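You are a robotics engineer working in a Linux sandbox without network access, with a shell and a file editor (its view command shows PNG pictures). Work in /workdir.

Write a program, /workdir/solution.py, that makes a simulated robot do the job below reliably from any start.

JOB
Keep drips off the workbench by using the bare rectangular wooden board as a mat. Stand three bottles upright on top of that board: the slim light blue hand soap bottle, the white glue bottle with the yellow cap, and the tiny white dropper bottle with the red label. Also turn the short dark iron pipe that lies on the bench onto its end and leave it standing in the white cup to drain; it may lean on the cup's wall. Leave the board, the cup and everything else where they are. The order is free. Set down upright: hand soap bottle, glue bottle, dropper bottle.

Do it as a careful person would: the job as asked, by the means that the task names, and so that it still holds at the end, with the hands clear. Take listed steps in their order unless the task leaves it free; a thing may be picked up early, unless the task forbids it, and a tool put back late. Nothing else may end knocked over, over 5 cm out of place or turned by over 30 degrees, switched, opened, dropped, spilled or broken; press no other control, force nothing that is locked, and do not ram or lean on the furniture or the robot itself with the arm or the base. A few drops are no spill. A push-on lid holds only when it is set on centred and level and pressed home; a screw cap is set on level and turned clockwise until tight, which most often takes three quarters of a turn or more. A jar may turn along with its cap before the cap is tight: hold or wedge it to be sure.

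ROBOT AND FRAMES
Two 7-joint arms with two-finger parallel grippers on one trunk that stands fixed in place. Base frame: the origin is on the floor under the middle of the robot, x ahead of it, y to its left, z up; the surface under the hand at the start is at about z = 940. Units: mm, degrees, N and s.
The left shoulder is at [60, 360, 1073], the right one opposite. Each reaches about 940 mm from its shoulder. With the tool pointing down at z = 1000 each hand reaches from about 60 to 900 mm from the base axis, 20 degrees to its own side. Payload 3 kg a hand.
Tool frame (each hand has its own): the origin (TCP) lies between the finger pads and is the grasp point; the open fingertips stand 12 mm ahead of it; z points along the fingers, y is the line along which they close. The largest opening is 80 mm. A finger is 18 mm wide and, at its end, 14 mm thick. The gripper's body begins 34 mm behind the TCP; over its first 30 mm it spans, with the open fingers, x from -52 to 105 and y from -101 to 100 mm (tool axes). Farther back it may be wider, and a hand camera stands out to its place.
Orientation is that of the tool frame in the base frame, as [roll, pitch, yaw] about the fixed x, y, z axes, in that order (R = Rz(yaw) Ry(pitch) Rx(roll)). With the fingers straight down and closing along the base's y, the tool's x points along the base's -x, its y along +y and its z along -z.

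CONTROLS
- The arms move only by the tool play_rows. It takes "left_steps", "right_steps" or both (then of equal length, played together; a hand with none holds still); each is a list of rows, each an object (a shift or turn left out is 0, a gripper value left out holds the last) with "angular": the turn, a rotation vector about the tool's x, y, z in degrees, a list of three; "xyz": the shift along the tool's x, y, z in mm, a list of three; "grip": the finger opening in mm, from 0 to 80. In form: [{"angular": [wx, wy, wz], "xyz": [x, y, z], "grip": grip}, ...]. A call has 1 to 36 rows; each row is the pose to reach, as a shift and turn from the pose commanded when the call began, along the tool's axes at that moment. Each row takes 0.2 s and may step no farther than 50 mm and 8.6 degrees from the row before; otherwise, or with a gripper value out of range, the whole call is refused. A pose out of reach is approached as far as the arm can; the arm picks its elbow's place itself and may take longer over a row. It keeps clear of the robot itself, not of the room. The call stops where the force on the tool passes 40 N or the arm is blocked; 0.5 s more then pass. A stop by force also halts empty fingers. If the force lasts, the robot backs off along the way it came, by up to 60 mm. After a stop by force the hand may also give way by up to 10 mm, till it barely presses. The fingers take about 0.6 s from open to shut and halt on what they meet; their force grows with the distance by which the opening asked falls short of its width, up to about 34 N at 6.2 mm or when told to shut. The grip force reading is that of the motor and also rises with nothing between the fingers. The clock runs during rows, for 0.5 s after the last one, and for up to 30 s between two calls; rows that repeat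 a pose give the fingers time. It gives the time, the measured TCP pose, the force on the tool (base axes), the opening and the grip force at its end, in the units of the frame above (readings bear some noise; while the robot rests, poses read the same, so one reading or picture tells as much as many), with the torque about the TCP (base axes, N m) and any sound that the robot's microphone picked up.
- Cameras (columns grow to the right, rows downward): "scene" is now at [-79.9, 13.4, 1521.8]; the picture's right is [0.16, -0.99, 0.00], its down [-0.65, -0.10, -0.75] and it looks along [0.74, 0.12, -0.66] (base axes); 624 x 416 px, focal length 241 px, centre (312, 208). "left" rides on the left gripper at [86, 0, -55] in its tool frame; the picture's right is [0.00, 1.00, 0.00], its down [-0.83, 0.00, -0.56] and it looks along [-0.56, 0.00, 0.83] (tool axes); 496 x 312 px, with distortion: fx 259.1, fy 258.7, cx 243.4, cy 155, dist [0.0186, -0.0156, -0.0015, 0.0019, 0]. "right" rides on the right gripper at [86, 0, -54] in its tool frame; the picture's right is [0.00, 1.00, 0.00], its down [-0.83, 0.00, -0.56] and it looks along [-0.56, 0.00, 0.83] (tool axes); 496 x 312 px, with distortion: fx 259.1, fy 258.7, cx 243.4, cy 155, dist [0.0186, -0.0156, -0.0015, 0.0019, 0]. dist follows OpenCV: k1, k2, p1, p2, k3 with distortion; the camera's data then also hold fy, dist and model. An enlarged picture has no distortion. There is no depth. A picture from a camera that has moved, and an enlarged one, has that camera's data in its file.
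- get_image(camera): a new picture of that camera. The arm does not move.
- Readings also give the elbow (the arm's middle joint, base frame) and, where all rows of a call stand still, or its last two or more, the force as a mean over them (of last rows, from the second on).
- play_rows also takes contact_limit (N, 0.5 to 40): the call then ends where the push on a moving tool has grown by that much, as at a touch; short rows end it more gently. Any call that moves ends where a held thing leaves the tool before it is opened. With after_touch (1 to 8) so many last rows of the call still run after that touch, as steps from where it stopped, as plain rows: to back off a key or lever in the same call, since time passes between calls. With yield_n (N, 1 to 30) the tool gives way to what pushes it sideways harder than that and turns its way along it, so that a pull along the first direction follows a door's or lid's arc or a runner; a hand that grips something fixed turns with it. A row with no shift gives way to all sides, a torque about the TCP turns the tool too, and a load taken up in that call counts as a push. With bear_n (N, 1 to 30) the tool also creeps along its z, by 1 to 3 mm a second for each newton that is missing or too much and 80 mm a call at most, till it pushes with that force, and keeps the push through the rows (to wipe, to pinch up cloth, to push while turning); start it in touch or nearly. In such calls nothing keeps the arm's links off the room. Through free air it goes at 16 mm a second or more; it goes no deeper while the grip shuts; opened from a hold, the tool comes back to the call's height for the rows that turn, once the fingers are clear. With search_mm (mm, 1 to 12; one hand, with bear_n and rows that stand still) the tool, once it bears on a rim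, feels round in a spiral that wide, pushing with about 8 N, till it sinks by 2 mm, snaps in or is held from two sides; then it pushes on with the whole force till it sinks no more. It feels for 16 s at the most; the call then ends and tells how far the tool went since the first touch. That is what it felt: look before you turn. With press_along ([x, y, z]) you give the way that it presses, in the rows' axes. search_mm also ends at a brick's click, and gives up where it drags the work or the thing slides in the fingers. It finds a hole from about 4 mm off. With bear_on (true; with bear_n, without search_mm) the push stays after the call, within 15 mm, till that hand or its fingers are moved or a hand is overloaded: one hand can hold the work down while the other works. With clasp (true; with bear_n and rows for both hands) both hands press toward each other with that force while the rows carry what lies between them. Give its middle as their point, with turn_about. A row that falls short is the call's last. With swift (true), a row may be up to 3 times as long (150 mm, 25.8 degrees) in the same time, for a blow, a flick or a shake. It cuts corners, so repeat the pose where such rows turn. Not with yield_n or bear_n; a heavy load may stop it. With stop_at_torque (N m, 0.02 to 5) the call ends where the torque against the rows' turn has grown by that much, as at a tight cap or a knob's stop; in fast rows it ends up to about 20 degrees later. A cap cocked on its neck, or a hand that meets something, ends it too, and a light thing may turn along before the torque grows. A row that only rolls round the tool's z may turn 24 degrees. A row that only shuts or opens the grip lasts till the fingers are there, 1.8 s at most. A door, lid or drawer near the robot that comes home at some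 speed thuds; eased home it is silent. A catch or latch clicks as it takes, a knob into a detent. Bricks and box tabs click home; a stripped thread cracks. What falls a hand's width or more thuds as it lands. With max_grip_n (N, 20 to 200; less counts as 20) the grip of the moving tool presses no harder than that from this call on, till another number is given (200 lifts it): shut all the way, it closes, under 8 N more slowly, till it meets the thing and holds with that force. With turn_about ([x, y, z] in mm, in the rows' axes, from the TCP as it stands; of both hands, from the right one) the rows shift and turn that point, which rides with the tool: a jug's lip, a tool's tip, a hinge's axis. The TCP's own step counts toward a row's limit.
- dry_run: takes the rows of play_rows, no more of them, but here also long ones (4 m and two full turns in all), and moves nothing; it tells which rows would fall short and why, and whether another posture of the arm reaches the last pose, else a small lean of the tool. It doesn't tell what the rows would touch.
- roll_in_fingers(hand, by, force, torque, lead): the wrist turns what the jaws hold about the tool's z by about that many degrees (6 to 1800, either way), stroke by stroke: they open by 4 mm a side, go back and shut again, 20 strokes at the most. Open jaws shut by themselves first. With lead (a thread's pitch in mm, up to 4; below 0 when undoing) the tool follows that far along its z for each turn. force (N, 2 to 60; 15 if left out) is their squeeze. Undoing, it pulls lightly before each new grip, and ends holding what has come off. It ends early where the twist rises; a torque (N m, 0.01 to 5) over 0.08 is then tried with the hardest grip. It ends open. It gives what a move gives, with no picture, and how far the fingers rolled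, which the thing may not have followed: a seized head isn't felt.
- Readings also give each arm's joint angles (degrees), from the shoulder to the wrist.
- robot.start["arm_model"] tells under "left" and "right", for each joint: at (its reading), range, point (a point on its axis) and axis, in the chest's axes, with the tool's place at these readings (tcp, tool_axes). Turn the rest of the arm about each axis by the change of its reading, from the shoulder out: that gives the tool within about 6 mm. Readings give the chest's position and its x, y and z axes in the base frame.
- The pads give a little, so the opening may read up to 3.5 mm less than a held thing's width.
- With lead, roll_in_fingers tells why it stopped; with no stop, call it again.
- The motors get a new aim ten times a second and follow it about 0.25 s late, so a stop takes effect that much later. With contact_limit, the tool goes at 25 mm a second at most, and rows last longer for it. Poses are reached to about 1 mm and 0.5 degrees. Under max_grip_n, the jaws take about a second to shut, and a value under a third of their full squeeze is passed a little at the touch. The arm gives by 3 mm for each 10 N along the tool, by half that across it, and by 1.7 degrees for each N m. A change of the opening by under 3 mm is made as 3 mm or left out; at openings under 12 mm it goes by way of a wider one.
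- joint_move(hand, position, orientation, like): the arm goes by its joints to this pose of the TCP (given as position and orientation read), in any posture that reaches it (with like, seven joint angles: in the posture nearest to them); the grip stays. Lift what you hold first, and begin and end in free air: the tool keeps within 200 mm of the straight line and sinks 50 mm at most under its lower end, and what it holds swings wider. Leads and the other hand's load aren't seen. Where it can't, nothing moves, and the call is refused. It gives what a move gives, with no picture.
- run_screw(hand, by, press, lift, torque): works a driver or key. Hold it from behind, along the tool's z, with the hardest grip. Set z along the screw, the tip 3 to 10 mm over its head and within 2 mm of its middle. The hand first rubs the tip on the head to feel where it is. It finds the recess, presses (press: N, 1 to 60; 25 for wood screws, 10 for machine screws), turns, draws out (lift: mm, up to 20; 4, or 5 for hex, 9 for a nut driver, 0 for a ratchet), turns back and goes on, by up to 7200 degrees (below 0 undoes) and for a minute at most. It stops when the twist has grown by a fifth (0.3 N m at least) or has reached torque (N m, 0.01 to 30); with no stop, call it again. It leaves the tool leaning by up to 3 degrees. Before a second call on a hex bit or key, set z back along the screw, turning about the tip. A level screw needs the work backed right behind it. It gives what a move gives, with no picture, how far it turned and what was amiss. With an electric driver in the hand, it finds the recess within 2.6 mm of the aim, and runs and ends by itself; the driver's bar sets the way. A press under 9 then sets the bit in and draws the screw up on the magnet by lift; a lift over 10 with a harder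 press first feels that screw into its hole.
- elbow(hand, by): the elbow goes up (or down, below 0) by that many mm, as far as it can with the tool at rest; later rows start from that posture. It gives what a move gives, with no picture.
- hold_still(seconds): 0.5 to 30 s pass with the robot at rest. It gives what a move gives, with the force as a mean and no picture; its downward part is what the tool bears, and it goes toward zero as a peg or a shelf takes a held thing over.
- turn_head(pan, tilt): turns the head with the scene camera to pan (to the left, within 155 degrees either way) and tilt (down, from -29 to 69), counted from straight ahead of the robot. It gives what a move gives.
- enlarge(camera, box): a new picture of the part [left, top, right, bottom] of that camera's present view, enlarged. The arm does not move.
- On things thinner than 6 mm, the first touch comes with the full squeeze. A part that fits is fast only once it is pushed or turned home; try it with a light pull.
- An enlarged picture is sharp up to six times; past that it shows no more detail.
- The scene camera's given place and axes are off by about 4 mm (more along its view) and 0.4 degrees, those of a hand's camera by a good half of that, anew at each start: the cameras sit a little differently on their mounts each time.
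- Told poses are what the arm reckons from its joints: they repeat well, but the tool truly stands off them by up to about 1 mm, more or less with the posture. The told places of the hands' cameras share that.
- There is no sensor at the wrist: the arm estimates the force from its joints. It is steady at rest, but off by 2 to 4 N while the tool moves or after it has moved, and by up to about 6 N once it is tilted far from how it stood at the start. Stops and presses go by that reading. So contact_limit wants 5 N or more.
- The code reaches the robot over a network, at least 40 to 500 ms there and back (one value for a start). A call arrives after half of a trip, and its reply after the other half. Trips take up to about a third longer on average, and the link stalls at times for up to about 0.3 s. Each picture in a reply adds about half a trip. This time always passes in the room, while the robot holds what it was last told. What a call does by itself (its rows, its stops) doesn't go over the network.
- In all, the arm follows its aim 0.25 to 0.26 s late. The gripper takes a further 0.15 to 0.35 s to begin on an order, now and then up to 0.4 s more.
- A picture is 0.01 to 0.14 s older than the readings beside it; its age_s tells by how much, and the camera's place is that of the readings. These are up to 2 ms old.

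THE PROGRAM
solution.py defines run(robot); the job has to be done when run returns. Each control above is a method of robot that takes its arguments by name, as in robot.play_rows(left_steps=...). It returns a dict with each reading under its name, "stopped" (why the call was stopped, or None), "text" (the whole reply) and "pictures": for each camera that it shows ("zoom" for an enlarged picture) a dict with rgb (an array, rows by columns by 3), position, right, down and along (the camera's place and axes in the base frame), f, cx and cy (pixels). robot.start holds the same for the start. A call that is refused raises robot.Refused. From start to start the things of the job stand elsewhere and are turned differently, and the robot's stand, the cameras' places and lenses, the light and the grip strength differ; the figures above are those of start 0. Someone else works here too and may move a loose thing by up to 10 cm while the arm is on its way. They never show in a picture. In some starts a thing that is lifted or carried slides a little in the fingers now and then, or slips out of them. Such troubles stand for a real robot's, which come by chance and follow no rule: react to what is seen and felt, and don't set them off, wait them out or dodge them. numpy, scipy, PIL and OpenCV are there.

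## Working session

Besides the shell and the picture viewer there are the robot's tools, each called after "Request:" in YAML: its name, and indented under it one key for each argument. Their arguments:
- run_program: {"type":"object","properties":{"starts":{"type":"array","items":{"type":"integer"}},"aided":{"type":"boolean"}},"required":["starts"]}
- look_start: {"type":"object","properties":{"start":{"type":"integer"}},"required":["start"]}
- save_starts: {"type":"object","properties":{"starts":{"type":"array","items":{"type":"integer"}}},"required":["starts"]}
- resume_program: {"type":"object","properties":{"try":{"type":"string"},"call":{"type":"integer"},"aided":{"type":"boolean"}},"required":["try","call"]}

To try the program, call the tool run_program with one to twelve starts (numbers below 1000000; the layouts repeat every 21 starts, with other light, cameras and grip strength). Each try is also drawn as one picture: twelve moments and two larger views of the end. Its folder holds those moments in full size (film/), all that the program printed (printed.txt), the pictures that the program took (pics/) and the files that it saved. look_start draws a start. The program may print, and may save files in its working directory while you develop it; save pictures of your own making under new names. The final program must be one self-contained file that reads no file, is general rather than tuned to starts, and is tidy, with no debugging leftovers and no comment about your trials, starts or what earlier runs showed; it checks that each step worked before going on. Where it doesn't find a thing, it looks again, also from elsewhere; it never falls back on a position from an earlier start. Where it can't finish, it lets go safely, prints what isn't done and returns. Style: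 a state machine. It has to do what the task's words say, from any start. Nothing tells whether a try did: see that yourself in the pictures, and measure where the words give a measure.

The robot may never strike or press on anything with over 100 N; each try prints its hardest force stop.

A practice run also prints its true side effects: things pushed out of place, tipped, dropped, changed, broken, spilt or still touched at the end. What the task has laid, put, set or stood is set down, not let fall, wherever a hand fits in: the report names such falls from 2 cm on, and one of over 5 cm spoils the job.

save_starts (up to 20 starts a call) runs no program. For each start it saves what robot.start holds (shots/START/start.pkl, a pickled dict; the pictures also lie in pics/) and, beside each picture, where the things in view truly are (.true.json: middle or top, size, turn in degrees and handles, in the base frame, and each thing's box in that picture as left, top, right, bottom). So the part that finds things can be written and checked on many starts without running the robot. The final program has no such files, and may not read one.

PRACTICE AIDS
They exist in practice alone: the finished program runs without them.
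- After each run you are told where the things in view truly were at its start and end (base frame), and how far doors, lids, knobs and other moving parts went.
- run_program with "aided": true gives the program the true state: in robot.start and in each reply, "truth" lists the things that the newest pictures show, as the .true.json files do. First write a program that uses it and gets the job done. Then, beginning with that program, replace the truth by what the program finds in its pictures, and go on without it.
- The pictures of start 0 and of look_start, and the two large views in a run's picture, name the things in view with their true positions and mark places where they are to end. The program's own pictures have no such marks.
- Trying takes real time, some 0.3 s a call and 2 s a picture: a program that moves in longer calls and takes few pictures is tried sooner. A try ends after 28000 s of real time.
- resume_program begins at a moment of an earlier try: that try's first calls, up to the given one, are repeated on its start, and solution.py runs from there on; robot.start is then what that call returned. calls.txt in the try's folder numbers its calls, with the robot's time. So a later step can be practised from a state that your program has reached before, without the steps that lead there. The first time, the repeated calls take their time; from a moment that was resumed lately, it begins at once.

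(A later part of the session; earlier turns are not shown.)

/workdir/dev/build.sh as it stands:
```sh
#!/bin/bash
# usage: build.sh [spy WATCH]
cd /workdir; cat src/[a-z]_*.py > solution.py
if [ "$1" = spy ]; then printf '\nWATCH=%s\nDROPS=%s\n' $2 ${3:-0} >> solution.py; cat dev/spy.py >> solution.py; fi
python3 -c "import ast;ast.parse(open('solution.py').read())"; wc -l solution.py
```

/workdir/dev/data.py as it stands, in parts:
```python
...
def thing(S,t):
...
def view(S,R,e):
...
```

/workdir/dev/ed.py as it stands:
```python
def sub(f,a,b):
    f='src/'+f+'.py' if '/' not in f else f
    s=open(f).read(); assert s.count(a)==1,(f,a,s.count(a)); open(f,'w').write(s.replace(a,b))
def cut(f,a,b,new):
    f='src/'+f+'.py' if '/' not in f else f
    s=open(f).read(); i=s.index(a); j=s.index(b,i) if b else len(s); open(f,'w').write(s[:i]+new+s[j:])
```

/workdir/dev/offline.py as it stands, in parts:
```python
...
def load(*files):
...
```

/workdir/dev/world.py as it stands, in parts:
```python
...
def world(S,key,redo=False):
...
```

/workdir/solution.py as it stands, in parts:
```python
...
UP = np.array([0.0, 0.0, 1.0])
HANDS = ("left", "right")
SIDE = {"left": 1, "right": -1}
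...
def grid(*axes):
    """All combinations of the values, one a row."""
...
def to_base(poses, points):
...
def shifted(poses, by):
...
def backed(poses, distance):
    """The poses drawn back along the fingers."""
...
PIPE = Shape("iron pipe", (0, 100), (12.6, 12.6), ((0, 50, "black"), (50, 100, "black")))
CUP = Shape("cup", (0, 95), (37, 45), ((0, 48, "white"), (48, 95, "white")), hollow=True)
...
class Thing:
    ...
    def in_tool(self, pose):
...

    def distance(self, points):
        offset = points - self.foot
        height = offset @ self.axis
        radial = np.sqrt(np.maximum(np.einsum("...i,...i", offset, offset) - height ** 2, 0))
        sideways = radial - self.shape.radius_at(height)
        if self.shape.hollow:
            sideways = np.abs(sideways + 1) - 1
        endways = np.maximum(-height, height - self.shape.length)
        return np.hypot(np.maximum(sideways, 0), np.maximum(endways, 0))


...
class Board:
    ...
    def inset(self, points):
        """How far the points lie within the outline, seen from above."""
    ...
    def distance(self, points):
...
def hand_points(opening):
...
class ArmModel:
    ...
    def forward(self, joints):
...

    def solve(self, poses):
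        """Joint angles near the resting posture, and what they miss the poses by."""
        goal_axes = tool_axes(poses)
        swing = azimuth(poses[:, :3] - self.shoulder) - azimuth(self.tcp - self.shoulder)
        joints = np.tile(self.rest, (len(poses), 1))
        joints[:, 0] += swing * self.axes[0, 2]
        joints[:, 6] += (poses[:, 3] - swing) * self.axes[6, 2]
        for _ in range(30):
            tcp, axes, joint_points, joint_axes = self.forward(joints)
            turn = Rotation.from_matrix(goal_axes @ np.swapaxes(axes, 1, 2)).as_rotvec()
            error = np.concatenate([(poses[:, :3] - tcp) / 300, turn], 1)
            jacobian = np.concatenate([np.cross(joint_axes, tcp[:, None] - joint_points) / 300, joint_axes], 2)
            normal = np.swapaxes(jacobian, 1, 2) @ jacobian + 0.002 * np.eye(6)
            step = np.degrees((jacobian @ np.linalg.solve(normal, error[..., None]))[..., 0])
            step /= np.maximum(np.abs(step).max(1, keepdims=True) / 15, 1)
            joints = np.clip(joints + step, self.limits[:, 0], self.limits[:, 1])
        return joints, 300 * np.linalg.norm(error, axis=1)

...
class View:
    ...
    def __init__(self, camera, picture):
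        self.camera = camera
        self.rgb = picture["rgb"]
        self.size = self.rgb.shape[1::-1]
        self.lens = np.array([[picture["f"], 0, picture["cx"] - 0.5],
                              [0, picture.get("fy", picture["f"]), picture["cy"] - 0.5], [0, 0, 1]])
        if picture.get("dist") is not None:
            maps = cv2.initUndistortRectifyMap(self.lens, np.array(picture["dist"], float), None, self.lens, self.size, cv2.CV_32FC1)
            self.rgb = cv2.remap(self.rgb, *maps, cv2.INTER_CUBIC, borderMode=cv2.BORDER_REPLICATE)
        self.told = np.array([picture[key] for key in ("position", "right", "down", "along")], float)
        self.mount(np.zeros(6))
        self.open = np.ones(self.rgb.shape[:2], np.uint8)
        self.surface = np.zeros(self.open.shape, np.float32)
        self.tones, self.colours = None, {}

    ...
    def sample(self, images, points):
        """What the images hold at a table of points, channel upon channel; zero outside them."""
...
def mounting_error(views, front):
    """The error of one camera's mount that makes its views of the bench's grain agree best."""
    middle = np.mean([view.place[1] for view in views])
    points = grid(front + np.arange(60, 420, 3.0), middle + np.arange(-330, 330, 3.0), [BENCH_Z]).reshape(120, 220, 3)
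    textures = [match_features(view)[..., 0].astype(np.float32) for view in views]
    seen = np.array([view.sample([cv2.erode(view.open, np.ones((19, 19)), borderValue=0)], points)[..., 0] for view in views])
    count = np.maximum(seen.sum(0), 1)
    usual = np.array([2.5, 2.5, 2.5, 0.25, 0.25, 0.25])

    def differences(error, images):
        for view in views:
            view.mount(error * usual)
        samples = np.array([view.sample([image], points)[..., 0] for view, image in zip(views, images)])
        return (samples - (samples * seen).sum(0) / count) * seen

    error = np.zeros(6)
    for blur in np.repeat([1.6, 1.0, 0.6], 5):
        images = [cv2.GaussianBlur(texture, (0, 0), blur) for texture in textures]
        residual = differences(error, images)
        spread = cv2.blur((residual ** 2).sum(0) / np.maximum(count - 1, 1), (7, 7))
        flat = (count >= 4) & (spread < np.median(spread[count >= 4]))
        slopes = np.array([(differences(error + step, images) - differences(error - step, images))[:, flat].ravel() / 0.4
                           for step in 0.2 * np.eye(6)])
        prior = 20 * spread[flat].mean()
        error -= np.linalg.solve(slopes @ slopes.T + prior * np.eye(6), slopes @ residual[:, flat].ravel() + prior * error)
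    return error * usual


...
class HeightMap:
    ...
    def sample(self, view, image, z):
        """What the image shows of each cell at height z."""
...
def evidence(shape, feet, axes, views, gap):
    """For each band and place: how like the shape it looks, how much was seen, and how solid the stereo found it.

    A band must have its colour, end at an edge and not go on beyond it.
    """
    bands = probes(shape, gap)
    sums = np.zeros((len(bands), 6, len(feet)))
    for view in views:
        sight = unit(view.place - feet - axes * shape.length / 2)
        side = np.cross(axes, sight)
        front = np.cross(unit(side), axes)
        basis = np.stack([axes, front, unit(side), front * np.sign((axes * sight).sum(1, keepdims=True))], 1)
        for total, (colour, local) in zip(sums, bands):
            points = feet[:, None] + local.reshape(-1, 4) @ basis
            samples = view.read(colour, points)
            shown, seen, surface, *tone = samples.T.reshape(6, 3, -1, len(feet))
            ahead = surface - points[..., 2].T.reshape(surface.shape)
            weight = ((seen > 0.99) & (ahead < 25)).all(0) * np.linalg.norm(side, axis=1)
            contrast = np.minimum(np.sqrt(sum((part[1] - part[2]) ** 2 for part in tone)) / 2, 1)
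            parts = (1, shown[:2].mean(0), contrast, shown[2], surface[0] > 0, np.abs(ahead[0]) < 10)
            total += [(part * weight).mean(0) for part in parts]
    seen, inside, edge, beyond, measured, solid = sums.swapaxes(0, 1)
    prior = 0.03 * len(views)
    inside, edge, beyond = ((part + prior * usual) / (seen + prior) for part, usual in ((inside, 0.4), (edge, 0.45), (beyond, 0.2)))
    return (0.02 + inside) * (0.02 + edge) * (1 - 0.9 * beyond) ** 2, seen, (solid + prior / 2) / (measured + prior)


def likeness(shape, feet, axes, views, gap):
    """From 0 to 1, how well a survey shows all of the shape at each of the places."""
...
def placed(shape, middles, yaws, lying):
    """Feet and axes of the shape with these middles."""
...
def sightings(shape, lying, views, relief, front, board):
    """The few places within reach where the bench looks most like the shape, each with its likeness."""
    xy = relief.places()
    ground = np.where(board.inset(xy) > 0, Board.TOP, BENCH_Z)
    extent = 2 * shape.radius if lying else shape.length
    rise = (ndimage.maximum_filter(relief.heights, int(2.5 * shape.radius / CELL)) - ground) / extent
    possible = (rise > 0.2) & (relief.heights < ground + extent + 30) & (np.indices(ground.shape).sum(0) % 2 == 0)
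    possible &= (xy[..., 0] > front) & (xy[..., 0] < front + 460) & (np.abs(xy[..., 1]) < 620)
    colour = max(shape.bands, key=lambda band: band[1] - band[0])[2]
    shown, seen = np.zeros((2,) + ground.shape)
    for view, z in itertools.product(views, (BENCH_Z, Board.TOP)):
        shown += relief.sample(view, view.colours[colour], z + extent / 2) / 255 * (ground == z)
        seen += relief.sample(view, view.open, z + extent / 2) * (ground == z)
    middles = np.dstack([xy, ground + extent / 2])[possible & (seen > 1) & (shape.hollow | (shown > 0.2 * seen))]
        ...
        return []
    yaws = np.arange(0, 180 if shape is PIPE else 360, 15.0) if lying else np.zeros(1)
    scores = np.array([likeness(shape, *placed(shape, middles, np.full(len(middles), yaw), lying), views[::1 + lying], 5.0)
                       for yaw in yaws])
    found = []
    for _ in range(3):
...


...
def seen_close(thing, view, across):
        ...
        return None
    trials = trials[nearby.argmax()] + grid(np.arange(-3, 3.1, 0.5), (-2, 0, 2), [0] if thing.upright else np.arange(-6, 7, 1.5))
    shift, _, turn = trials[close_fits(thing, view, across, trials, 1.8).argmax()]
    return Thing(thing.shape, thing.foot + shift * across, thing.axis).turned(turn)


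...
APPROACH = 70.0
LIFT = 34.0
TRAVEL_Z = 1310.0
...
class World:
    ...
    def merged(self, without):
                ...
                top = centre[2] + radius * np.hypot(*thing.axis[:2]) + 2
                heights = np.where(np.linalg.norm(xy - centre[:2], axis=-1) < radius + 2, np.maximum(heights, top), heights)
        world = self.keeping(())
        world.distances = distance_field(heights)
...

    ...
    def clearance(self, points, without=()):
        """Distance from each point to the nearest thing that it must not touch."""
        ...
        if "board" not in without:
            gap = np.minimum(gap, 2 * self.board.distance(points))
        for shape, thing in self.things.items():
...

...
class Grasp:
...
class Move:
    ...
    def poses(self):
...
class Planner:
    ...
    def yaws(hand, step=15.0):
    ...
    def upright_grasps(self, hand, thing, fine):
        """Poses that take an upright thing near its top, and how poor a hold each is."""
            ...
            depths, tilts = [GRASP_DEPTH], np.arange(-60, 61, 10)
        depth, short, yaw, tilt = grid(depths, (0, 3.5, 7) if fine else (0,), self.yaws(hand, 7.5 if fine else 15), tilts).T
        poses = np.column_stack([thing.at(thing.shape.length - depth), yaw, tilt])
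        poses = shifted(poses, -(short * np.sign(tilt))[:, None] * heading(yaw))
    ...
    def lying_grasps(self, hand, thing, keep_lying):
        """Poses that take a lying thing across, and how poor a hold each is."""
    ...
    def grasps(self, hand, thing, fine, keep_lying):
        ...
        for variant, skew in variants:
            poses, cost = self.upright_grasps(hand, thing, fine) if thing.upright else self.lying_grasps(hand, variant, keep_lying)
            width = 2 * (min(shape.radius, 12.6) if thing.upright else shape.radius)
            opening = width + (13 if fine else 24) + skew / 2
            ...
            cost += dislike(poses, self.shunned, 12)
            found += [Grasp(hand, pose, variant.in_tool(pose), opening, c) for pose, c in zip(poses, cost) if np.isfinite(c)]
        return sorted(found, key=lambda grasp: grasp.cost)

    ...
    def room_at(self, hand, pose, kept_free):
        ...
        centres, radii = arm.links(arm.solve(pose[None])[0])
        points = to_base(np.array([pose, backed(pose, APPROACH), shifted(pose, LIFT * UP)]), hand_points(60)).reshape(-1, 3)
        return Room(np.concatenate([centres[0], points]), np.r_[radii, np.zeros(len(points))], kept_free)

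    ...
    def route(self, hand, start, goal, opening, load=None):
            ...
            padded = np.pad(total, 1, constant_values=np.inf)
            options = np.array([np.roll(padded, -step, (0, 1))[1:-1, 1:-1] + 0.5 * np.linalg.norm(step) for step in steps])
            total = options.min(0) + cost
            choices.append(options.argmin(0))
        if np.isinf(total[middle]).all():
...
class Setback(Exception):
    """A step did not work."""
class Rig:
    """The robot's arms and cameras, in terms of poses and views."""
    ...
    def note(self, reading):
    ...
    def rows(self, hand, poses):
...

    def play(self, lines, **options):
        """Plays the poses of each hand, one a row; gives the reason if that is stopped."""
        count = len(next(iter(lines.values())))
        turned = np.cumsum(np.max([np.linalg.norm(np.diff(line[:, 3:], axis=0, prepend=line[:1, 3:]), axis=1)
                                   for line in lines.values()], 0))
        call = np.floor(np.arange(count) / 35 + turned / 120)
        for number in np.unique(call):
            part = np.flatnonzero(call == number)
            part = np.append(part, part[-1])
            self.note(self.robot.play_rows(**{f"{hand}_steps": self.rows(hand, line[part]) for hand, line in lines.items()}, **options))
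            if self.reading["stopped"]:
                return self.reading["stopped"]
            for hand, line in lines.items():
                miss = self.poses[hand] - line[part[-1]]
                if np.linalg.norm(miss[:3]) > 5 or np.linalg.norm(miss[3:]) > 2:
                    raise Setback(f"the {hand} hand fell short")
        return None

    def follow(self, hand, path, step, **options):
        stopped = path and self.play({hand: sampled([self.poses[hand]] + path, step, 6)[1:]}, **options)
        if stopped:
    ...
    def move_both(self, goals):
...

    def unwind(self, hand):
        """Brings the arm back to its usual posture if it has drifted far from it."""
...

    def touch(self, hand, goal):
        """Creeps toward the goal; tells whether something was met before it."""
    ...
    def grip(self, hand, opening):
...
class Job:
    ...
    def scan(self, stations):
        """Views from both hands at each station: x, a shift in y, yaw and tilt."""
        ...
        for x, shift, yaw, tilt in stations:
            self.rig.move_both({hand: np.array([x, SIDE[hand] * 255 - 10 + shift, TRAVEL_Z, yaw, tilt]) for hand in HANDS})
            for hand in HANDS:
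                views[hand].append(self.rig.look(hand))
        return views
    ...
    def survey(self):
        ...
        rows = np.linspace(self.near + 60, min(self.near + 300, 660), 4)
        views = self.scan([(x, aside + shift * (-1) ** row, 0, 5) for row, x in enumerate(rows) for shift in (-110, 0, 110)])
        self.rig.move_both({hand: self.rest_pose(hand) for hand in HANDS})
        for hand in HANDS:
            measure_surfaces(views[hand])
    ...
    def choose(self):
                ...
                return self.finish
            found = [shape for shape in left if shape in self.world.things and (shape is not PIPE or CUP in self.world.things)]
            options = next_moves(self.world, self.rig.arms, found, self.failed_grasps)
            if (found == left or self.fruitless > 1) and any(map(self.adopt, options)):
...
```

```bash
cd /workdir && PYTHONPATH=dev python3 - <<'E'
from ed import *
cut('e_rig','    def play(self','    def follow(self','''    def play(self, lines, **options):
        """Plays the poses of each hand, one a row, in as many calls as needed; gives the reason if that is stopped."""
        turns = [np.linalg.norm(np.diff(line[:, 3:], axis=0, prepend=line[:1, 3:]), axis=1) for line in lines.values()]
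        turned = np.cumsum(np.max(turns, 0))
        call = np.floor(np.arange(len(turned)) / 35 + turned / 50)
        for number in np.unique(call):
            part = np.flatnonzero(call == number)
            steps = {f"{hand}_steps": self.rows(hand, line[np.append(part, part[-1])]) for hand, line in lines.items()}
            self.note(self.robot.play_rows(**steps, **options))
            if self.reading["stopped"]:
                return self.reading["stopped"]
            for hand, line in lines.items():
                miss = self.poses[hand] - line[part[-1]]
                if np.linalg.norm(miss[:3]) > 5 or np.linalg.norm(miss[3:]) > 2:
                    raise Setback(f"the {hand} hand fell short")
                if turned[-1] > 10:
                    self.raise_elbow(hand)
        return None

''')
cut('e_rig','    def unwind(self','    def touch(self','''    def usual_posture(self, hand):
        return self.arms[hand].solve(self.poses[hand][None])[0][0]

    def raise_elbow(self, hand):
        """Turning the tool can make the elbow sink; brings it back up, so that the forearm stays clear."""
        sunk = self.arms[hand].elbow(self.usual_posture(hand))[2] - self.reading[f"{hand}_elbow"][2]
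        if sunk > 50:
            with contextlib.suppress(self.robot.Refused):
                self.note(self.robot.elbow(hand=hand, by=float(sunk)))

    def unwind(self, hand):
        """Brings the arm back to its usual posture if it has drifted far from it."""
        usual = self.usual_posture(hand)
        if np.abs(usual - self.reading[f"{hand}_joint angles"]).max() > 40:
            pose = {key: self.reading[f"{hand}_{key}"] for key in ("position", "orientation")}
            with contextlib.suppress(self.robot.Refused):
                self.note(self.robot.joint_move(hand=hand, like=usual.tolist(), **pose))

''')
sub('a_core','''    def solve(self, poses):''','''    def elbow(self, joints):
        return self.forward(joints[None])[2][0, 3]

    def solve(self, poses):''')
E
cp solution.py dev/solution_dev015.py
cat src/[a-z]_*.py > solution.py && cat >> solution.py <<'E'

def run(robot):
    import pickle
    np.set_printoptions(precision=0,suppress=True,linewidth=200)
    f=open('/workdir/runs/015_start68/rec.pkl','rb')
    while True:
        e=pickle.load(f)
        if isinstance(e,dict) and e['start']: break
    class R:
        start=dict(e['start'],**{k:v for k,v in robot.start.items() if k!='arm_model'}); Refused=robot.Refused
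        def __getattr__(s,k):
            def call(**kw):
                r=getattr(robot,k)(**kw); print(k,kw.get('by',''),r['t'],np.array(r['right_position']),np.array(r['right_joint angles']),np.array(r['right_elbow']),r['right_grip_width'],r['stopped'])
                if k=='elbow': print([l for l in r['text'].split('\n') if not l.startswith(('left_','right_','chest','head','t:','truth'))])
                return r
            return call
    rig=Rig(R())
    path=[np.array(p,float) for p in ([694.5,-196.5,1034,-33.4,22],[710,-145,1083,22,52],[800.8,-117.4,1112,75.2,79.7])]
    rig.follow('right',path,25)
    print(rig.touch('right',np.array([801,-119,1058,75,80.])))
    rig.grip('right',60)
    rig.follow('right',[backed(rig.poses['right'],70)],15)
    rig.follow('right',[np.array([783,-184,1302,75,80.])],40)
    rig.follow('right',[np.array([525,-430,1310,0,5.])],40)
E
```

```text
(no output)
```

Request:
resume_program:
  try: "015_start68"
  call: 590
  aided: true

```text
start 68: the program ran to its end; ended at 991 s after 14 calls; force stops 0; side effects: none; picture: runs/016_start68/film.png
truly, at the start (base frame, mm): hand cleaner bottle middle [889.0, 273.0, 1035.0], turned 133.0 degrees; sample board middle [772.0, -56.0, 959.0], turned 86.0 degrees; wood glue bottle middle [812.0, -311.0, 1025.0], turned 169.0 degrees; water test dropper bottle middle [666.0, 150.0, 985.0], turned 38.0 degrees; iron pipe nipple middle [800.0, 276.0, 953.0], turned 23.0 degrees; mixing cup middle [675.0, -356.0, 988.0], turned -58.0 degrees
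truly, at the end (base frame, mm): hand cleaner bottle middle [812.0, 2.0, 1073.0], turned 118.0 degrees; sample board middle [772.0, -56.0, 959.0], turned 86.0 degrees; wood glue bottle middle [802.0, -119.0, 1063.0], turned -30.0 degrees; water test dropper bottle middle [743.0, 5.0, 1023.0], turned -165.0 degrees; iron pipe nipple middle [673.0, -353.0, 994.0], turned -176.0 degrees; mixing cup middle [675.0, -356.0, 988.0], turned -58.0 degrees; shop rag middle [764.0, 434.0, 960.0], its own corners [[698.0, 512.0, 943.0], [685.0, 406.0, 947.0], [765.0, 327.0, 947.0], [831.0, 483.0, 943.0]], 39% lying open; screwdriver middle [650.0, 582.0, 953.0], turned -86.0 degrees; torch gas knob middle [954.0, 493.0, 1225.0], turned to 0.0 degrees (shut 0.0, open 120.0); torch igniter button middle [961.0, 493.0, 1270.0], slid to -0.0 (shut 0.0, open 4.0); cutting oil can middle [860.0, 521.0, 1030.0], turned -80.0 degrees
truly, parts that move: torch igniter button slides from 0 (shut) to 4 (open) mm: -0 at the start, -0 to -0 on the way, -0 at the end; torch gas knob turns from 0 (shut) to 120 (open) degrees: 0 at the start, 0 to 0 on the way, 0 at the end; heater cold valve turns from 0 (shut) to 90 (open) degrees: 90 at the start, 90 to 90 on the way, 90 at the end; heater hot valve turns from 0 (shut) to 90 (open) degrees: 90 at the start, 90 to 90 on the way, 90 at the end
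play_rows  961.7 [ 715. -222. 1028.] [-25.  29.  47.  96. -35.  64.  87.] [ 268. -391. 1323.] 33.6 None
play_rows  963.9 [ 698. -183. 1047.] [-28.  18.  49. 113. -51.  40.  70.] [ 219. -375. 1358.] 33.6 None
play_rows  966.1 [ 709. -149. 1078.] [-33.  18.  47. 116. -74.   6.  61.] [ 221. -392. 1355.] 33.6 None
play_rows  968.1 [ 756. -131. 1098.] [-51.  64.  77. 107. -69.   5.   2.] [ 307. -534. 1197.] 33.6 None
elbow 153.08103635894918 971.2 [ 756. -131. 1098.] [ -42.   39.   72.  108.   61.    2. -102.] [ 274. -445. 1305.] 33.6 None
['right hand out of reach, approached as far as the arm can: row 1']
play_rows  973.0 [ 801. -118. 1112.] [ -37.   53.   66.   88.   46.   38. -106.] [ 322. -464. 1238.] 33.6 None
elbow 56.11852639625067 974.7 [ 801. -117. 1112.] [ -11.   35.   25.   86.   79.   57. -115.] [ 304. -374. 1290.] 33.6 None
[]
play_rows  979.4 [ 801. -119. 1070.] [ -12.   38.   25.   86.   80.   57. -120.] [ 316. -378. 1275.] 33.6 stopped in row 20 (right hand): the force on the tool changed by as much as was asked; the commanded pose now lies on the row's line, as far along as the tool got
True
play_rows  980.7 [ 801. -119. 1070.] [ -12.   38.   25.   86.   80.   57. -120.] [ 316. -378. 1275.] 59.6 None
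play_rows  982.5 [ 784. -186. 1082.] [ -18.   33.   24.   92.   80.   63. -120.] [ 294. -401. 1297.] 59.6 None
play_rows  984.5 [ 782. -184. 1302.] [-18.  23.  24.  79.  74.  68. -97.] [ 253. -386. 1335.] 59.6 None
play_rows  986.8 [ 682. -281. 1304.] [-20.  -7.  19. 107.  49.  51. -68.] [ 105. -348. 1396.] 59.6 None
play_rows  989.0 [ 582. -375. 1308.] [-30. -20.  21. 109.  17.  69. -29.] [  46. -319. 1397.] 59.6 None
play_rows  990.6 [ 526. -430. 1310.] [-34. -18.  20. 103.   8.  90. -14.] [  56. -323. 1397.] 59.6 None
```

```bash
cd /workdir && dev/build.sh && cat dev/par.sh && awk 'length>120 {print FILENAME": "FNR": "length}' src/*.py
```

```text
1626 solution.py
#!/bin/bash
# par.sh script args...: splits args over two processes
export OMP_NUM_THREADS=1 OPENBLAS_NUM_THREADS=1; cd /workdir; s=$1; shift; n=$(( ($#+1)/2 ))
python3 $s ${@:1:$n} > /tmp/p1.txt 2>&1 & python3 $s ${@:$((n+1))} > /tmp/p2.txt 2>&1; wait; cat /tmp/p1.txt /tmp/p2.txt
src/b_stereo.py: 17: 133
src/b_stereo.py: 81: 126
src/b_stereo.py: 97: 121
src/b_stereo.py: 100: 123
src/c_find.py: 84: 132
src/c_find.py: 129: 123
src/c_find.py: 169: 129
src/d_plan.py: 56: 124
src/d_plan.py: 208: 124
src/d_plan.py: 242: 131
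src/d_plan.py: 249: 125
src/d_plan.py: 355: 124
src/d_plan.py: 410: 123
src/f_job.py: 77: 123
src/f_job.py: 131: 125
src/f_job.py: 151: 127
```

```bash
cd /workdir && grep -n "board.distance\|Board.distance" src/*.py dev/*.py; PYTHONPATH=dev python3 - <<'E'
from ed import *
sub('a_core','''    def distance(self, points):
        return np.hypot(np.maximum(-self.inset(points), 0), np.maximum(points[..., 2] - self.TOP, 0))
''','''    def clearance(self, points):
        """The distance, counted severalfold because the edges, and still more the top, are known well."""
        return np.hypot(2 * np.maximum(-self.inset(points), 0), 4 * np.maximum(points[..., 2] - self.TOP, 0))
''')
sub('d_plan','2 * self.board.distance(points)','self.board.clearance(points)')
sub('b_stereo','''            maps = cv2.initUndistortRectifyMap(self.lens, np.array(picture["dist"], float), None, self.lens, self.size, cv2.CV_32FC1)
''','''            distortion = np.array(picture["dist"], float)
            maps = cv2.initUndistortRectifyMap(self.lens, distortion, None, self.lens, self.size, cv2.CV_32FC1)
''')
sub('b_stereo','''    seen = np.array([view.sample([cv2.erode(view.open, np.ones((19, 19)), borderValue=0)], points)[..., 0] for view in views])
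''','''    masks = [cv2.erode(view.open, np.ones((19, 19)), borderValue=0) for view in views]
    seen = np.array([view.sample([mask], points)[..., 0] for view, mask in zip(views, masks)])
''')
sub('b_stereo','''        slopes = np.array([(differences(error + step, images) - differences(error - step, images))[:, flat].ravel() / 0.4
                           for step in 0.2 * np.eye(6)])
        prior = 20 * spread[flat].mean()
        error -= np.linalg.solve(slopes @ slopes.T + prior * np.eye(6), slopes @ residual[:, flat].ravel() + prior * error)
''','''        slopes = np.array([(differences(error + step, images) - differences(error - step, images))[:, flat].ravel()
                           for step in 0.2 * np.eye(6)]) / 0.4
        prior = 20 * spread[flat].mean()
        gradient = slopes @ residual[:, flat].ravel() + prior * error
        error -= np.linalg.solve(slopes @ slopes.T + prior * np.eye(6), gradient)
''')
sub('c_find','''    inside, edge, beyond = ((part + prior * usual) / (seen + prior) for part, usual in ((inside, 0.4), (edge, 0.45), (beyond, 0.2)))
''','''    inside, edge, beyond = ((part + prior * usual) / (seen + prior)
                            for part, usual in ((inside, 0.4), (edge, 0.45), (beyond, 0.2)))
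''')
sub('c_find','''    scores = np.array([likeness(shape, *placed(shape, middles, np.full(len(middles), yaw), lying), views[::1 + lying], 5.0)
                       for yaw in yaws])
''','''    some = views[::2] if lying else views
    scores = np.array([likeness(shape, *placed(shape, middles, np.full(len(middles), yaw), lying), some, 5.0)
                       for yaw in yaws])
''')
sub('c_find','''    trials = trials[nearby.argmax()] + grid(np.arange(-3, 3.1, 0.5), (-2, 0, 2), [0] if thing.upright else np.arange(-6, 7, 1.5))
''','''    turns = [0] if thing.upright else np.arange(-6, 7, 1.5)
    trials = trials[nearby.argmax()] + grid(np.arange(-3, 3.1, 0.5), (-2, 0, 2), turns)
''')
sub('d_plan','''                heights = np.where(np.linalg.norm(xy - centre[:2], axis=-1) < radius + 2, np.maximum(heights, top), heights)
''','''                covered = np.linalg.norm(xy - centre[:2], axis=-1) < radius + 2
                heights = np.where(covered, np.maximum(heights, top), heights)
''')
sub('d_plan','''        depth, short, yaw, tilt = grid(depths, (0, 3.5, 7) if fine else (0,), self.yaws(hand, 7.5 if fine else 15), tilts).T
''','''        shortfalls, yaws = ((0, 3.5, 7), self.yaws(hand, 7.5)) if fine else ((0,), self.yaws(hand))
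        depth, short, yaw, tilt = grid(depths, shortfalls, yaws, tilts).T
''')
sub('d_plan','''            poses, cost = self.upright_grasps(hand, thing, fine) if thing.upright else self.lying_grasps(hand, variant, keep_lying)
''','''            poses, cost = (self.upright_grasps(hand, variant, fine) if thing.upright
                           else self.lying_grasps(hand, variant, keep_lying))
''')
sub('d_plan','''            found += [Grasp(hand, pose, variant.in_tool(pose), opening, c) for pose, c in zip(poses, cost) if np.isfinite(c)]
''','''            found += [Grasp(hand, poses[i], variant.in_tool(poses[i]), opening, cost[i])
                      for i in np.flatnonzero(np.isfinite(cost))]
''')
sub('d_plan','''        points = to_base(np.array([pose, backed(pose, APPROACH), shifted(pose, LIFT * UP)]), hand_points(60)).reshape(-1, 3)
''','''        stations = np.array([pose, backed(pose, APPROACH), shifted(pose, LIFT * UP)])
        points = to_base(stations, hand_points(60)).reshape(-1, 3)
''')
sub('d_plan','''            options = np.array([np.roll(padded, -step, (0, 1))[1:-1, 1:-1] + 0.5 * np.linalg.norm(step) for step in steps])
''','''            options = np.array([np.roll(padded, -step, (0, 1))[1:-1, 1:-1] + 0.5 * np.linalg.norm(step)
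                                for step in steps])
''')
sub('f_job','''            self.rig.move_both({hand: np.array([x, SIDE[hand] * 255 - 10 + shift, TRAVEL_Z, yaw, tilt]) for hand in HANDS})
''','''            self.rig.move_both({hand: np.array([x, SIDE[hand] * 255 - 10 + shift, TRAVEL_Z, yaw, tilt])
                                for hand in HANDS})
''')
sub('f_job','''        views = self.scan([(x, aside + shift * (-1) ** row, 0, 5) for row, x in enumerate(rows) for shift in (-110, 0, 110)])
''','''        views = self.scan([(x, aside + shift * (-1) ** row, 0, 5)
                           for row, x in enumerate(rows) for shift in (-110, 0, 110)])
''')
sub('f_job','''            found = [shape for shape in left if shape in self.world.things and (shape is not PIPE or CUP in self.world.things)]
''','''            things = self.world.things
            found = [shape for shape in left if shape in things and (shape is not PIPE or CUP in things)]
''')
E
awk 'length>120 {print FILENAME": "FNR": "length}' src/*.py; dev/build.sh; head -c0 solution.py; python3 -m pyflakes solution.py 2>&1 | head; time dev/par.sh dev/plantest.py s0 s1 s4 s10 s12 s13 s17 s19
```

```text
src/d_plan.py:75:            gap = np.minimum(gap, 2 * self.board.distance(points))
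dev/solution_dev015.py:853:            gap = np.minimum(gap, 2 * self.board.distance(points))
1642 solution.py
python3.13: No module named pyflakes
s0: iron>end l 9+9 y59 t-40>50 @675,9,978 d287 h81| iron>cup r 2+14 y-0 t0>-0 h152 X6,72| drop>board l 2+1 y0 t0>-0 h78| glue>board r 2+2 y-0 t10>10 h78| hand>board l 6+5 y0 t40>40 h78| 47s
s1: iron>end l 19+10 y-96 t-25>65 @645,-52,978 d306 h91 q44| iron>cup r 2+14 y-0 t0>0 h152 X4,72| drop>board l 2+1 y-45 t0>-0 h78| glue>board r 2+1 y-15 t0>-0 h78| hand>board l 4+5 y-15 t10>10 h78| 59s
s4: iron>end l 10+10 y42 t25>-65 @656,55,978 d271 h81| iron>cup r 2+14 y-0 t0>0 h152 X-45,72| drop>board l 2+1 y0 t0>-0 h78| glue>board r 16+3 y180 t-75>-75 h134 q44| SLIM hand>board l 22+3 y-38 t55>55 h78| 62s
s10: iron>end l 9+10 y64 t-35>55 @657,62,978 d217 h84| iron>cup r 2+14 y-0 t0>0 h152 X38,72| drop>board l 12+1 y-15 t25>25 h78| glue>board r 4+1 y-0 t10>10 h78| hand>board l 2+3 y0 t10>10 h78| 54s
s12: drop>board l 5+2 y-30 t-10>-10 h94| hand>board l 2+4 y0 t0>-0 h78| iron>end l 16+11 y-151 t-20>70 @341,103,978 d122 h85| iron>cup r 4+17 y75 t-10>-10 h152 X-38,152| glue>board r 7+4 y-45 t30>30 h78| 75s
s13: drop>board l 3+3 y-30 t10>10 h78| hand>board l 2+5 y0 t0>-0 h78| iron>end l 11+10 y-5 t20>-70 @630,164,940 d86 h43| iron>cup r 5+15 y-0 t10>10 h154 X65,154| glue>board r 10+8 y150 t-70>-70 h154| 63s
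s17: hand>board l 3+4 y0 t20>20 h78| iron>end l 11+9 y-17 t20>-70 @703,-17,978 d158 h81| iron>cup r 3+14 y105 t0>-0 h152 X24,152| drop>board l 2+2 y0 t-10>-10 h78| glue>board r 4+4 y-0 t20>20 h94| 48s
s19: hand>board l 2+14 y0 t0>-0 h78| iron>end l 18+10 y-59 t25>-65 @480,116,940 d260 h114| iron>cup r 3+14 y-0 t0>-0 h154 X-31,74| drop>board l 2+1 y0 t0>-0 h78| glue>board r 3+4 y-0 t20>20 h78| 46s
real	3m53.008s
user	7m31.347s
sys	0m0.571s
```

```bash
cd /workdir && grep -c "truth\|pickle\|open(" solution.py
```

```text
0
```

Request:
run_program:
  starts: [100,101,102,103,104,105]

```text
start 100: the program ran to its end; ended at 713 s after 372 calls; force stops 0; side effects: none; picture: runs/017_start100/film.png
truly, at the start (base frame, mm): hand cleaner bottle middle [841.0, 242.0, 1035.0], turned 57.0 degrees; sample board middle [643.0, -20.0, 959.0], turned 5.0 degrees; wood glue bottle middle [735.0, -168.0, 1025.0], turned 147.0 degrees; water test dropper bottle middle [699.0, 340.0, 985.0], turned 101.0 degrees; iron pipe nipple middle [667.0, 207.0, 953.0], turned 88.0 degrees; mixing cup middle [692.0, -413.0, 988.0], turned 121.0 degrees
truly, at the end (base frame, mm): hand cleaner bottle middle [702.0, 15.0, 1073.0], turned -31.0 degrees; sample board middle [643.0, -20.0, 959.0], turned 5.0 degrees; wood glue bottle middle [709.0, -48.0, 1063.0], turned 148.0 degrees; water test dropper bottle middle [584.0, 6.0, 1023.0], turned 102.0 degrees; iron pipe nipple middle [690.0, -411.0, 994.0], turned 115.0 degrees; mixing cup middle [692.0, -413.0, 988.0], turned 121.0 degrees; shop rag middle [714.0, 484.0, 960.0], its own corners [[648.0, 562.0, 943.0], [635.0, 456.0, 947.0], [715.0, 377.0, 947.0], [781.0, 532.0, 943.0]], 39%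 lying open
truly, parts that move: torch igniter button slides from 0 (shut) to 4 (open) mm: -0 at the start, -0 to -0 on the way, -0 at the end; torch gas knob turns from 0 (shut) to 120 (open) degrees: 0 at the start, 0 to 0 on the way, 0 at the end
Done.

start 101: the program ran to its end; ended at 944 s after 539 calls; force stops 0; side effects: none; picture: runs/017_start101/film.png
truly, at the start (base frame, mm): hand cleaner bottle middle [827.0, 194.0, 1035.0], turned -12.0 degrees; sample board middle [698.0, -51.0, 959.0], turned -98.0 degrees; wood glue bottle middle [804.0, -524.0, 1025.0], turned 90.0 degrees; water test dropper bottle middle [631.0, 216.0, 985.0], turned 0.0 degrees; iron pipe nipple middle [846.0, 76.0, 953.0], turned 163.0 degrees; mixing cup middle [701.0, -491.0, 988.0], turned 22.0 degrees
truly, at the end (base frame, mm): hand cleaner bottle middle [676.0, 14.0, 1073.0], turned -25.0 degrees; sample board middle [698.0, -51.0, 959.0], turned -98.0 degrees; wood glue bottle middle [722.0, -116.0, 1063.0], turned 60.0 degrees; water test dropper bottle middle [662.0, -107.0, 1023.0], turned -69.0 degrees; iron pipe nipple middle [698.0, -489.0, 994.0], turned 166.0 degrees; mixing cup middle [700.0, -490.0, 988.0], turned 22.0 degrees; screwdriver middle [650.0, 532.0, 953.0], turned -86.0 degrees; shop rag middle [764.0, 384.0, 960.0], its own corners [[698.0, 462.0, 943.0], [685.0, 356.0, 947.0], [765.0, 277.0, 947.0], [831.0, 432.0, 943.0]], 39% lying open; torch gas knob middle [954.0, 442.0, 1225.0], turned to 0.0 degrees (shut 0.0, open 120.0); torch igniter button middle [961.0, 442.0, 1270.0], slid to -0.0 (shut 0.0, open 4.0); cutting oil can middle [860.0, 471.0, 1030.0], turned -80.0 degrees; combination wrench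 middle [740.0, 550.0, 944.0], turned -70.0 degrees
truly, parts that move: torch igniter button slides from 0 (shut) to 4 (open) mm: -0 at the start, -0 to -0 on the way, -0 at the end; torch gas knob turns from 0 (shut) to 120 (open) degrees: 0 at the start, 0 to 0 on the way, 0 at the end
carry: stopped in row 13 (left hand): the held thing left the tool; the commanded pose is now the measured one
Done.

start 102: the program ran to its end; ended at 696 s after 423 calls; force stops 0; side effects: none; picture: runs/017_start102/film.png
truly, at the start (base frame, mm): hand cleaner bottle middle [713.0, 265.0, 1035.0], turned 79.0 degrees; sample board middle [660.0, -78.0, 959.0], turned -128.0 degrees; wood glue bottle middle [774.0, -408.0, 1025.0], turned -95.0 degrees; water test dropper bottle middle [767.0, 170.0, 985.0], turned 89.0 degrees; iron pipe nipple middle [616.0, 119.0, 953.0], turned -16.0 degrees; mixing cup middle [653.0, -267.0, 988.0], turned 171.0 degrees; shop rag middle [714.0, 434.0, 960.0], its own corners [[648.0, 512.0, 943.0], [635.0, 406.0, 947.0], [715.0, 327.0, 947.0], [781.0, 482.0, 943.0]], 39% lying open; green tape roll middle [970.0, 40.0, 1199.0], turned -90.0 degrees; primer spray can middle [915.0, -288.0, 1035.0], turned -90.0 degrees; fuse pack middle [851.0, -244.0, 982.0], turned -90.0 degrees; torch gas knob middle [904.0, 492.0, 1225.0], turned to 0.0 degrees (shut 0.0, open 120.0); leak finder can middle [830.0, 480.0, 1025.0], turned -100.0 degrees
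truly, at the end (base frame, mm): hand cleaner bottle middle [720.0, -49.0, 1073.0], turned 79.0 degrees; sample board middle [660.0, -78.0, 959.0], turned -128.0 degrees; wood glue bottle middle [647.0, -146.0, 1063.0], turned -95.0 degrees; water test dropper bottle middle [677.0, -12.0, 1023.0], turned 89.0 degrees; iron pipe nipple middle [648.0, -267.0, 994.0], turned -66.0 degrees; mixing cup middle [653.0, -267.0, 988.0], turned 171.0 degrees; shop rag middle [714.0, 434.0, 960.0], its own corners [[648.0, 512.0, 943.0], [635.0, 406.0, 947.0], [715.0, 327.0, 947.0], [781.0, 482.0, 943.0]], 39% lying open; screwdriver middle [600.0, 582.0, 953.0], turned -86.0 degrees; torch gas knob middle [904.0, 492.0, 1225.0], turned to 0.0 degrees (shut 0.0, open 120.0); cutting oil can middle [810.0, 521.0, 1030.0], turned -80.0 degrees; leak finder can middle [830.0, 480.0, 1025.0], turned -100.0 degrees
truly, parts that move: torch gas knob turns from 0 (shut) to 120 (open) degrees: 0 at the start, 0 to 0 on the way, 0 at the end
carry: stopped in row 11 (left hand): the held thing left the tool; the commanded pose is now the measured one
Done.

start 103: the program ran to its end; ended at 659 s after 427 calls; force stops 0; side effects: none; picture: runs/017_start103/film.png
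truly, at the start (base frame, mm): hand cleaner bottle middle [595.0, 281.0, 1035.0], turned -20.0 degrees; sample board middle [510.0, -55.0, 959.0], turned 149.0 degrees; wood glue bottle middle [630.0, -249.0, 1025.0], turned 121.0 degrees; water test dropper bottle middle [570.0, 158.0, 985.0], turned 2.0 degrees; iron pipe nipple middle [668.0, 282.0, 953.0], turned 121.0 degrees; mixing cup middle [522.0, -307.0, 988.0], turned -65.0 degrees; green tape roll middle [820.0, 90.0, 1199.0], turned -90.0 degrees; spa filter box middle [820.0, 180.0, 1057.0], turned -90.0 degrees; drain auger box middle [701.0, -36.0, 982.0], turned -90.0 degrees; fuse pack middle [701.0, -194.0, 982.0], turned -90.0 degrees; primer spray can middle [765.0, -238.0, 1035.0], turned -90.0 degrees; torch gas knob middle [754.0, 542.0, 1225.0], turned to 0.0 degrees (shut 0.0, open 120.0); torch igniter button middle [761.0, 542.0, 1270.0], slid to -0.0 (shut 0.0, open 4.0); shop rag middle [564.0, 484.0, 960.0], its own corners [[498.0, 562.0, 943.0], [485.0, 456.0, 947.0], [565.0, 377.0, 947.0], [631.0, 532.0, 943.0]], 39% lying open; laser level middle [790.0, 453.0, 1025.0], turned -90.0 degrees; leak finder can middle [680.0, 530.0, 1025.0], turned -100.0 degrees
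truly, at the end (base frame, mm): hand cleaner bottle middle [580.0, -58.0, 1073.0], turned -21.0 degrees; sample board middle [510.0, -55.0, 959.0], turned 149.0 degrees; wood glue bottle middle [497.0, -86.0, 1063.0], turned 120.0 degrees; water test dropper bottle middle [479.0, 2.0, 1023.0], turned 2.0 degrees; iron pipe nipple middle [521.0, -307.0, 994.0], turned 63.0 degrees; mixing cup middle [522.0, -306.0, 988.0], turned -65.0 degrees; shop rag middle [564.0, 484.0, 960.0], its own corners [[498.0, 562.0, 943.0], [485.0, 456.0, 947.0], [565.0, 377.0, 947.0], [631.0, 532.0, 943.0]], 39% lying open; torch gas knob middle [754.0, 542.0, 1225.0], turned to 0.0 degrees (shut 0.0, open 120.0); torch igniter button middle [761.0, 542.0, 1270.0], slid to -0.0 (shut 0.0, open 4.0); cutting oil can middle [660.0, 571.0, 1030.0], turned -80.0 degrees; screwdriver middle [450.0, 632.0, 953.0], turned -86.0 degrees; leak finder can middle [680.0, 530.0, 1025.0], turned -100.0 degrees
truly, parts that move: torch gas knob turns from 0 (shut) to 120 (open) degrees: 0 at the start, 0 to 0 on the way, 0 at the end; torch igniter button slides from 0 (shut) to 4 (open) mm: -0 at the start, -0 to -0 on the way, -0 at the end
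Done.

start 104: the program ran to its end; ended at 717 s after 421 calls; force stops 0; side effects: none; picture: runs/017_start104/film.png
truly, at the start (base frame, mm): hand cleaner bottle middle [849.0, 162.0, 1035.0], turned -148.0 degrees; sample board middle [719.0, -119.0, 959.0], turned -23.0 degrees; wood glue bottle middle [759.0, -330.0, 1025.0], turned 86.0 degrees; water test dropper bottle middle [855.0, 40.0, 985.0], turned 159.0 degrees; iron pipe nipple middle [657.0, 113.0, 953.0], turned 152.0 degrees; mixing cup middle [649.0, -283.0, 988.0], turned -87.0 degrees
truly, at the end (base frame, mm): hand cleaner bottle middle [681.0, -67.0, 1073.0], turned -148.0 degrees; sample board middle [719.0, -119.0, 959.0], turned -23.0 degrees; wood glue bottle middle [766.0, -172.0, 1063.0], turned 86.0 degrees; water test dropper bottle middle [656.0, -125.0, 1023.0], turned -126.0 degrees; iron pipe nipple middle [645.0, -280.0, 994.0], turned -56.0 degrees; mixing cup middle [649.0, -282.0, 988.0], turned -87.0 degrees; screwdriver middle [650.0, 532.0, 953.0], turned -86.0 degrees; shop rag middle [764.0, 384.0, 960.0], its own corners [[698.0, 462.0, 943.0], [685.0, 356.0, 947.0], [765.0, 277.0, 947.0], [831.0, 432.0, 943.0]], 39% lying open; cutting oil can middle [860.0, 471.0, 1030.0], turned -80.0 degrees; torch gas knob middle [954.0, 442.0, 1225.0], turned to 0.0 degrees (shut 0.0, open 120.0); combination wrench middle [740.0, 550.0, 944.0], turned -70.0 degrees
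truly, parts that move: torch igniter button slides from 0 (shut) to 4 (open) mm: -0 at the start, -0 to -0 on the way, -0 at the end; torch gas knob turns from 0 (shut) to 120 (open) degrees: 0 at the start, 0 to 0 on the way, 0 at the end; heater hot valve turns from 0 (shut) to 90 (open) degrees: 90 at the start, 90 to 90 on the way, 90 at the end; heater cold valve turns from 0 (shut) to 90 (open) degrees: 90 at the start, 90 to 90 on the way, 90 at the end
align: the iron pipe is not where it was
Done.

start 105: the program ran to its end; ended at 859 s after 568 calls; force stops 0; side effects: none; picture: runs/017_start105/film.png
truly, at the start (base frame, mm): hand cleaner bottle middle [812.0, 152.0, 1035.0], turned 1.0 degrees; sample board middle [650.0, -29.0, 959.0], turned -178.0 degrees; wood glue bottle middle [549.0, -276.0, 1025.0], turned 130.0 degrees; water test dropper bottle middle [597.0, 151.0, 985.0], turned 48.0 degrees; iron pipe nipple middle [674.0, 279.0, 953.0], turned -121.0 degrees; mixing cup middle [657.0, -300.0, 988.0], turned 4.0 degrees; torch gas knob middle [854.0, 542.0, 1225.0], turned to 0.0 degrees (shut 0.0, open 120.0); shop rag middle [664.0, 484.0, 960.0], its own corners [[598.0, 562.0, 943.0], [585.0, 456.0, 947.0], [665.0, 377.0, 947.0], [731.0, 532.0, 943.0]], 39% lying open; leak finder can middle [780.0, 530.0, 1025.0], turned -100.0 degrees; green tape roll middle [920.0, 90.0, 1199.0], turned -90.0 degrees; cutting oil can middle [760.0, 571.0, 1030.0], turned -80.0 degrees; spa filter box middle [920.0, 180.0, 1057.0], turned -90.0 degrees; laser level middle [890.0, 453.0, 1025.0], turned -90.0 degrees; propane torch middle [880.0, 550.0, 1186.0], turned -90.0 degrees
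truly, at the end (base frame, mm): hand cleaner bottle middle [711.0, 7.0, 1073.0], turned -75.0 degrees; sample board middle [650.0, -29.0, 959.0], turned -178.0 degrees; wood glue bottle middle [710.0, -60.0, 1063.0], turned 130.0 degrees; water test dropper bottle middle [589.0, 1.0, 1023.0], turned 59.0 degrees; iron pipe nipple middle [673.0, -246.0, 953.0], turned 179.0 degrees; mixing cup middle [657.0, -301.0, 988.0], turned 3.0 degrees; shop rag middle [664.0, 484.0, 960.0], its own corners [[598.0, 562.0, 943.0], [585.0, 456.0, 947.0], [665.0, 377.0, 947.0], [731.0, 532.0, 943.0]], 39% lying open; torch gas knob middle [854.0, 542.0, 1225.0], turned to 0.0 degrees (shut 0.0, open 120.0); torch igniter button middle [861.0, 542.0, 1270.0], slid to -0.0 (shut 0.0, open 4.0); cutting oil can middle [760.0, 571.0, 1030.0], turned -80.0 degrees; screwdriver middle [550.0, 632.0, 953.0], turned -86.0 degrees; leak finder can middle [780.0, 530.0, 1025.0], turned -100.0 degrees
truly, parts that move: torch gas knob turns from 0 (shut) to 120 (open) degrees: 0 at the start, 0 to 0 on the way, 0 at the end; torch igniter button slides from 0 (shut) to 4 (open) mm: -0 at the start, -0 to -0 on the way, -0 at the end; heater cold valve turns from 0 (shut) to 90 (open) degrees: 90 at the start, 90 to 90 on the way, 90 at the end; heater hot valve turns from 0 (shut) to 90 (open) degrees: 90 at the start, 90 to 90 on the way, 90 at the end
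carry: stopped in row 20 (right hand): the held thing left the tool; the commanded pose is now the measured one
Not done: iron pipe.
```

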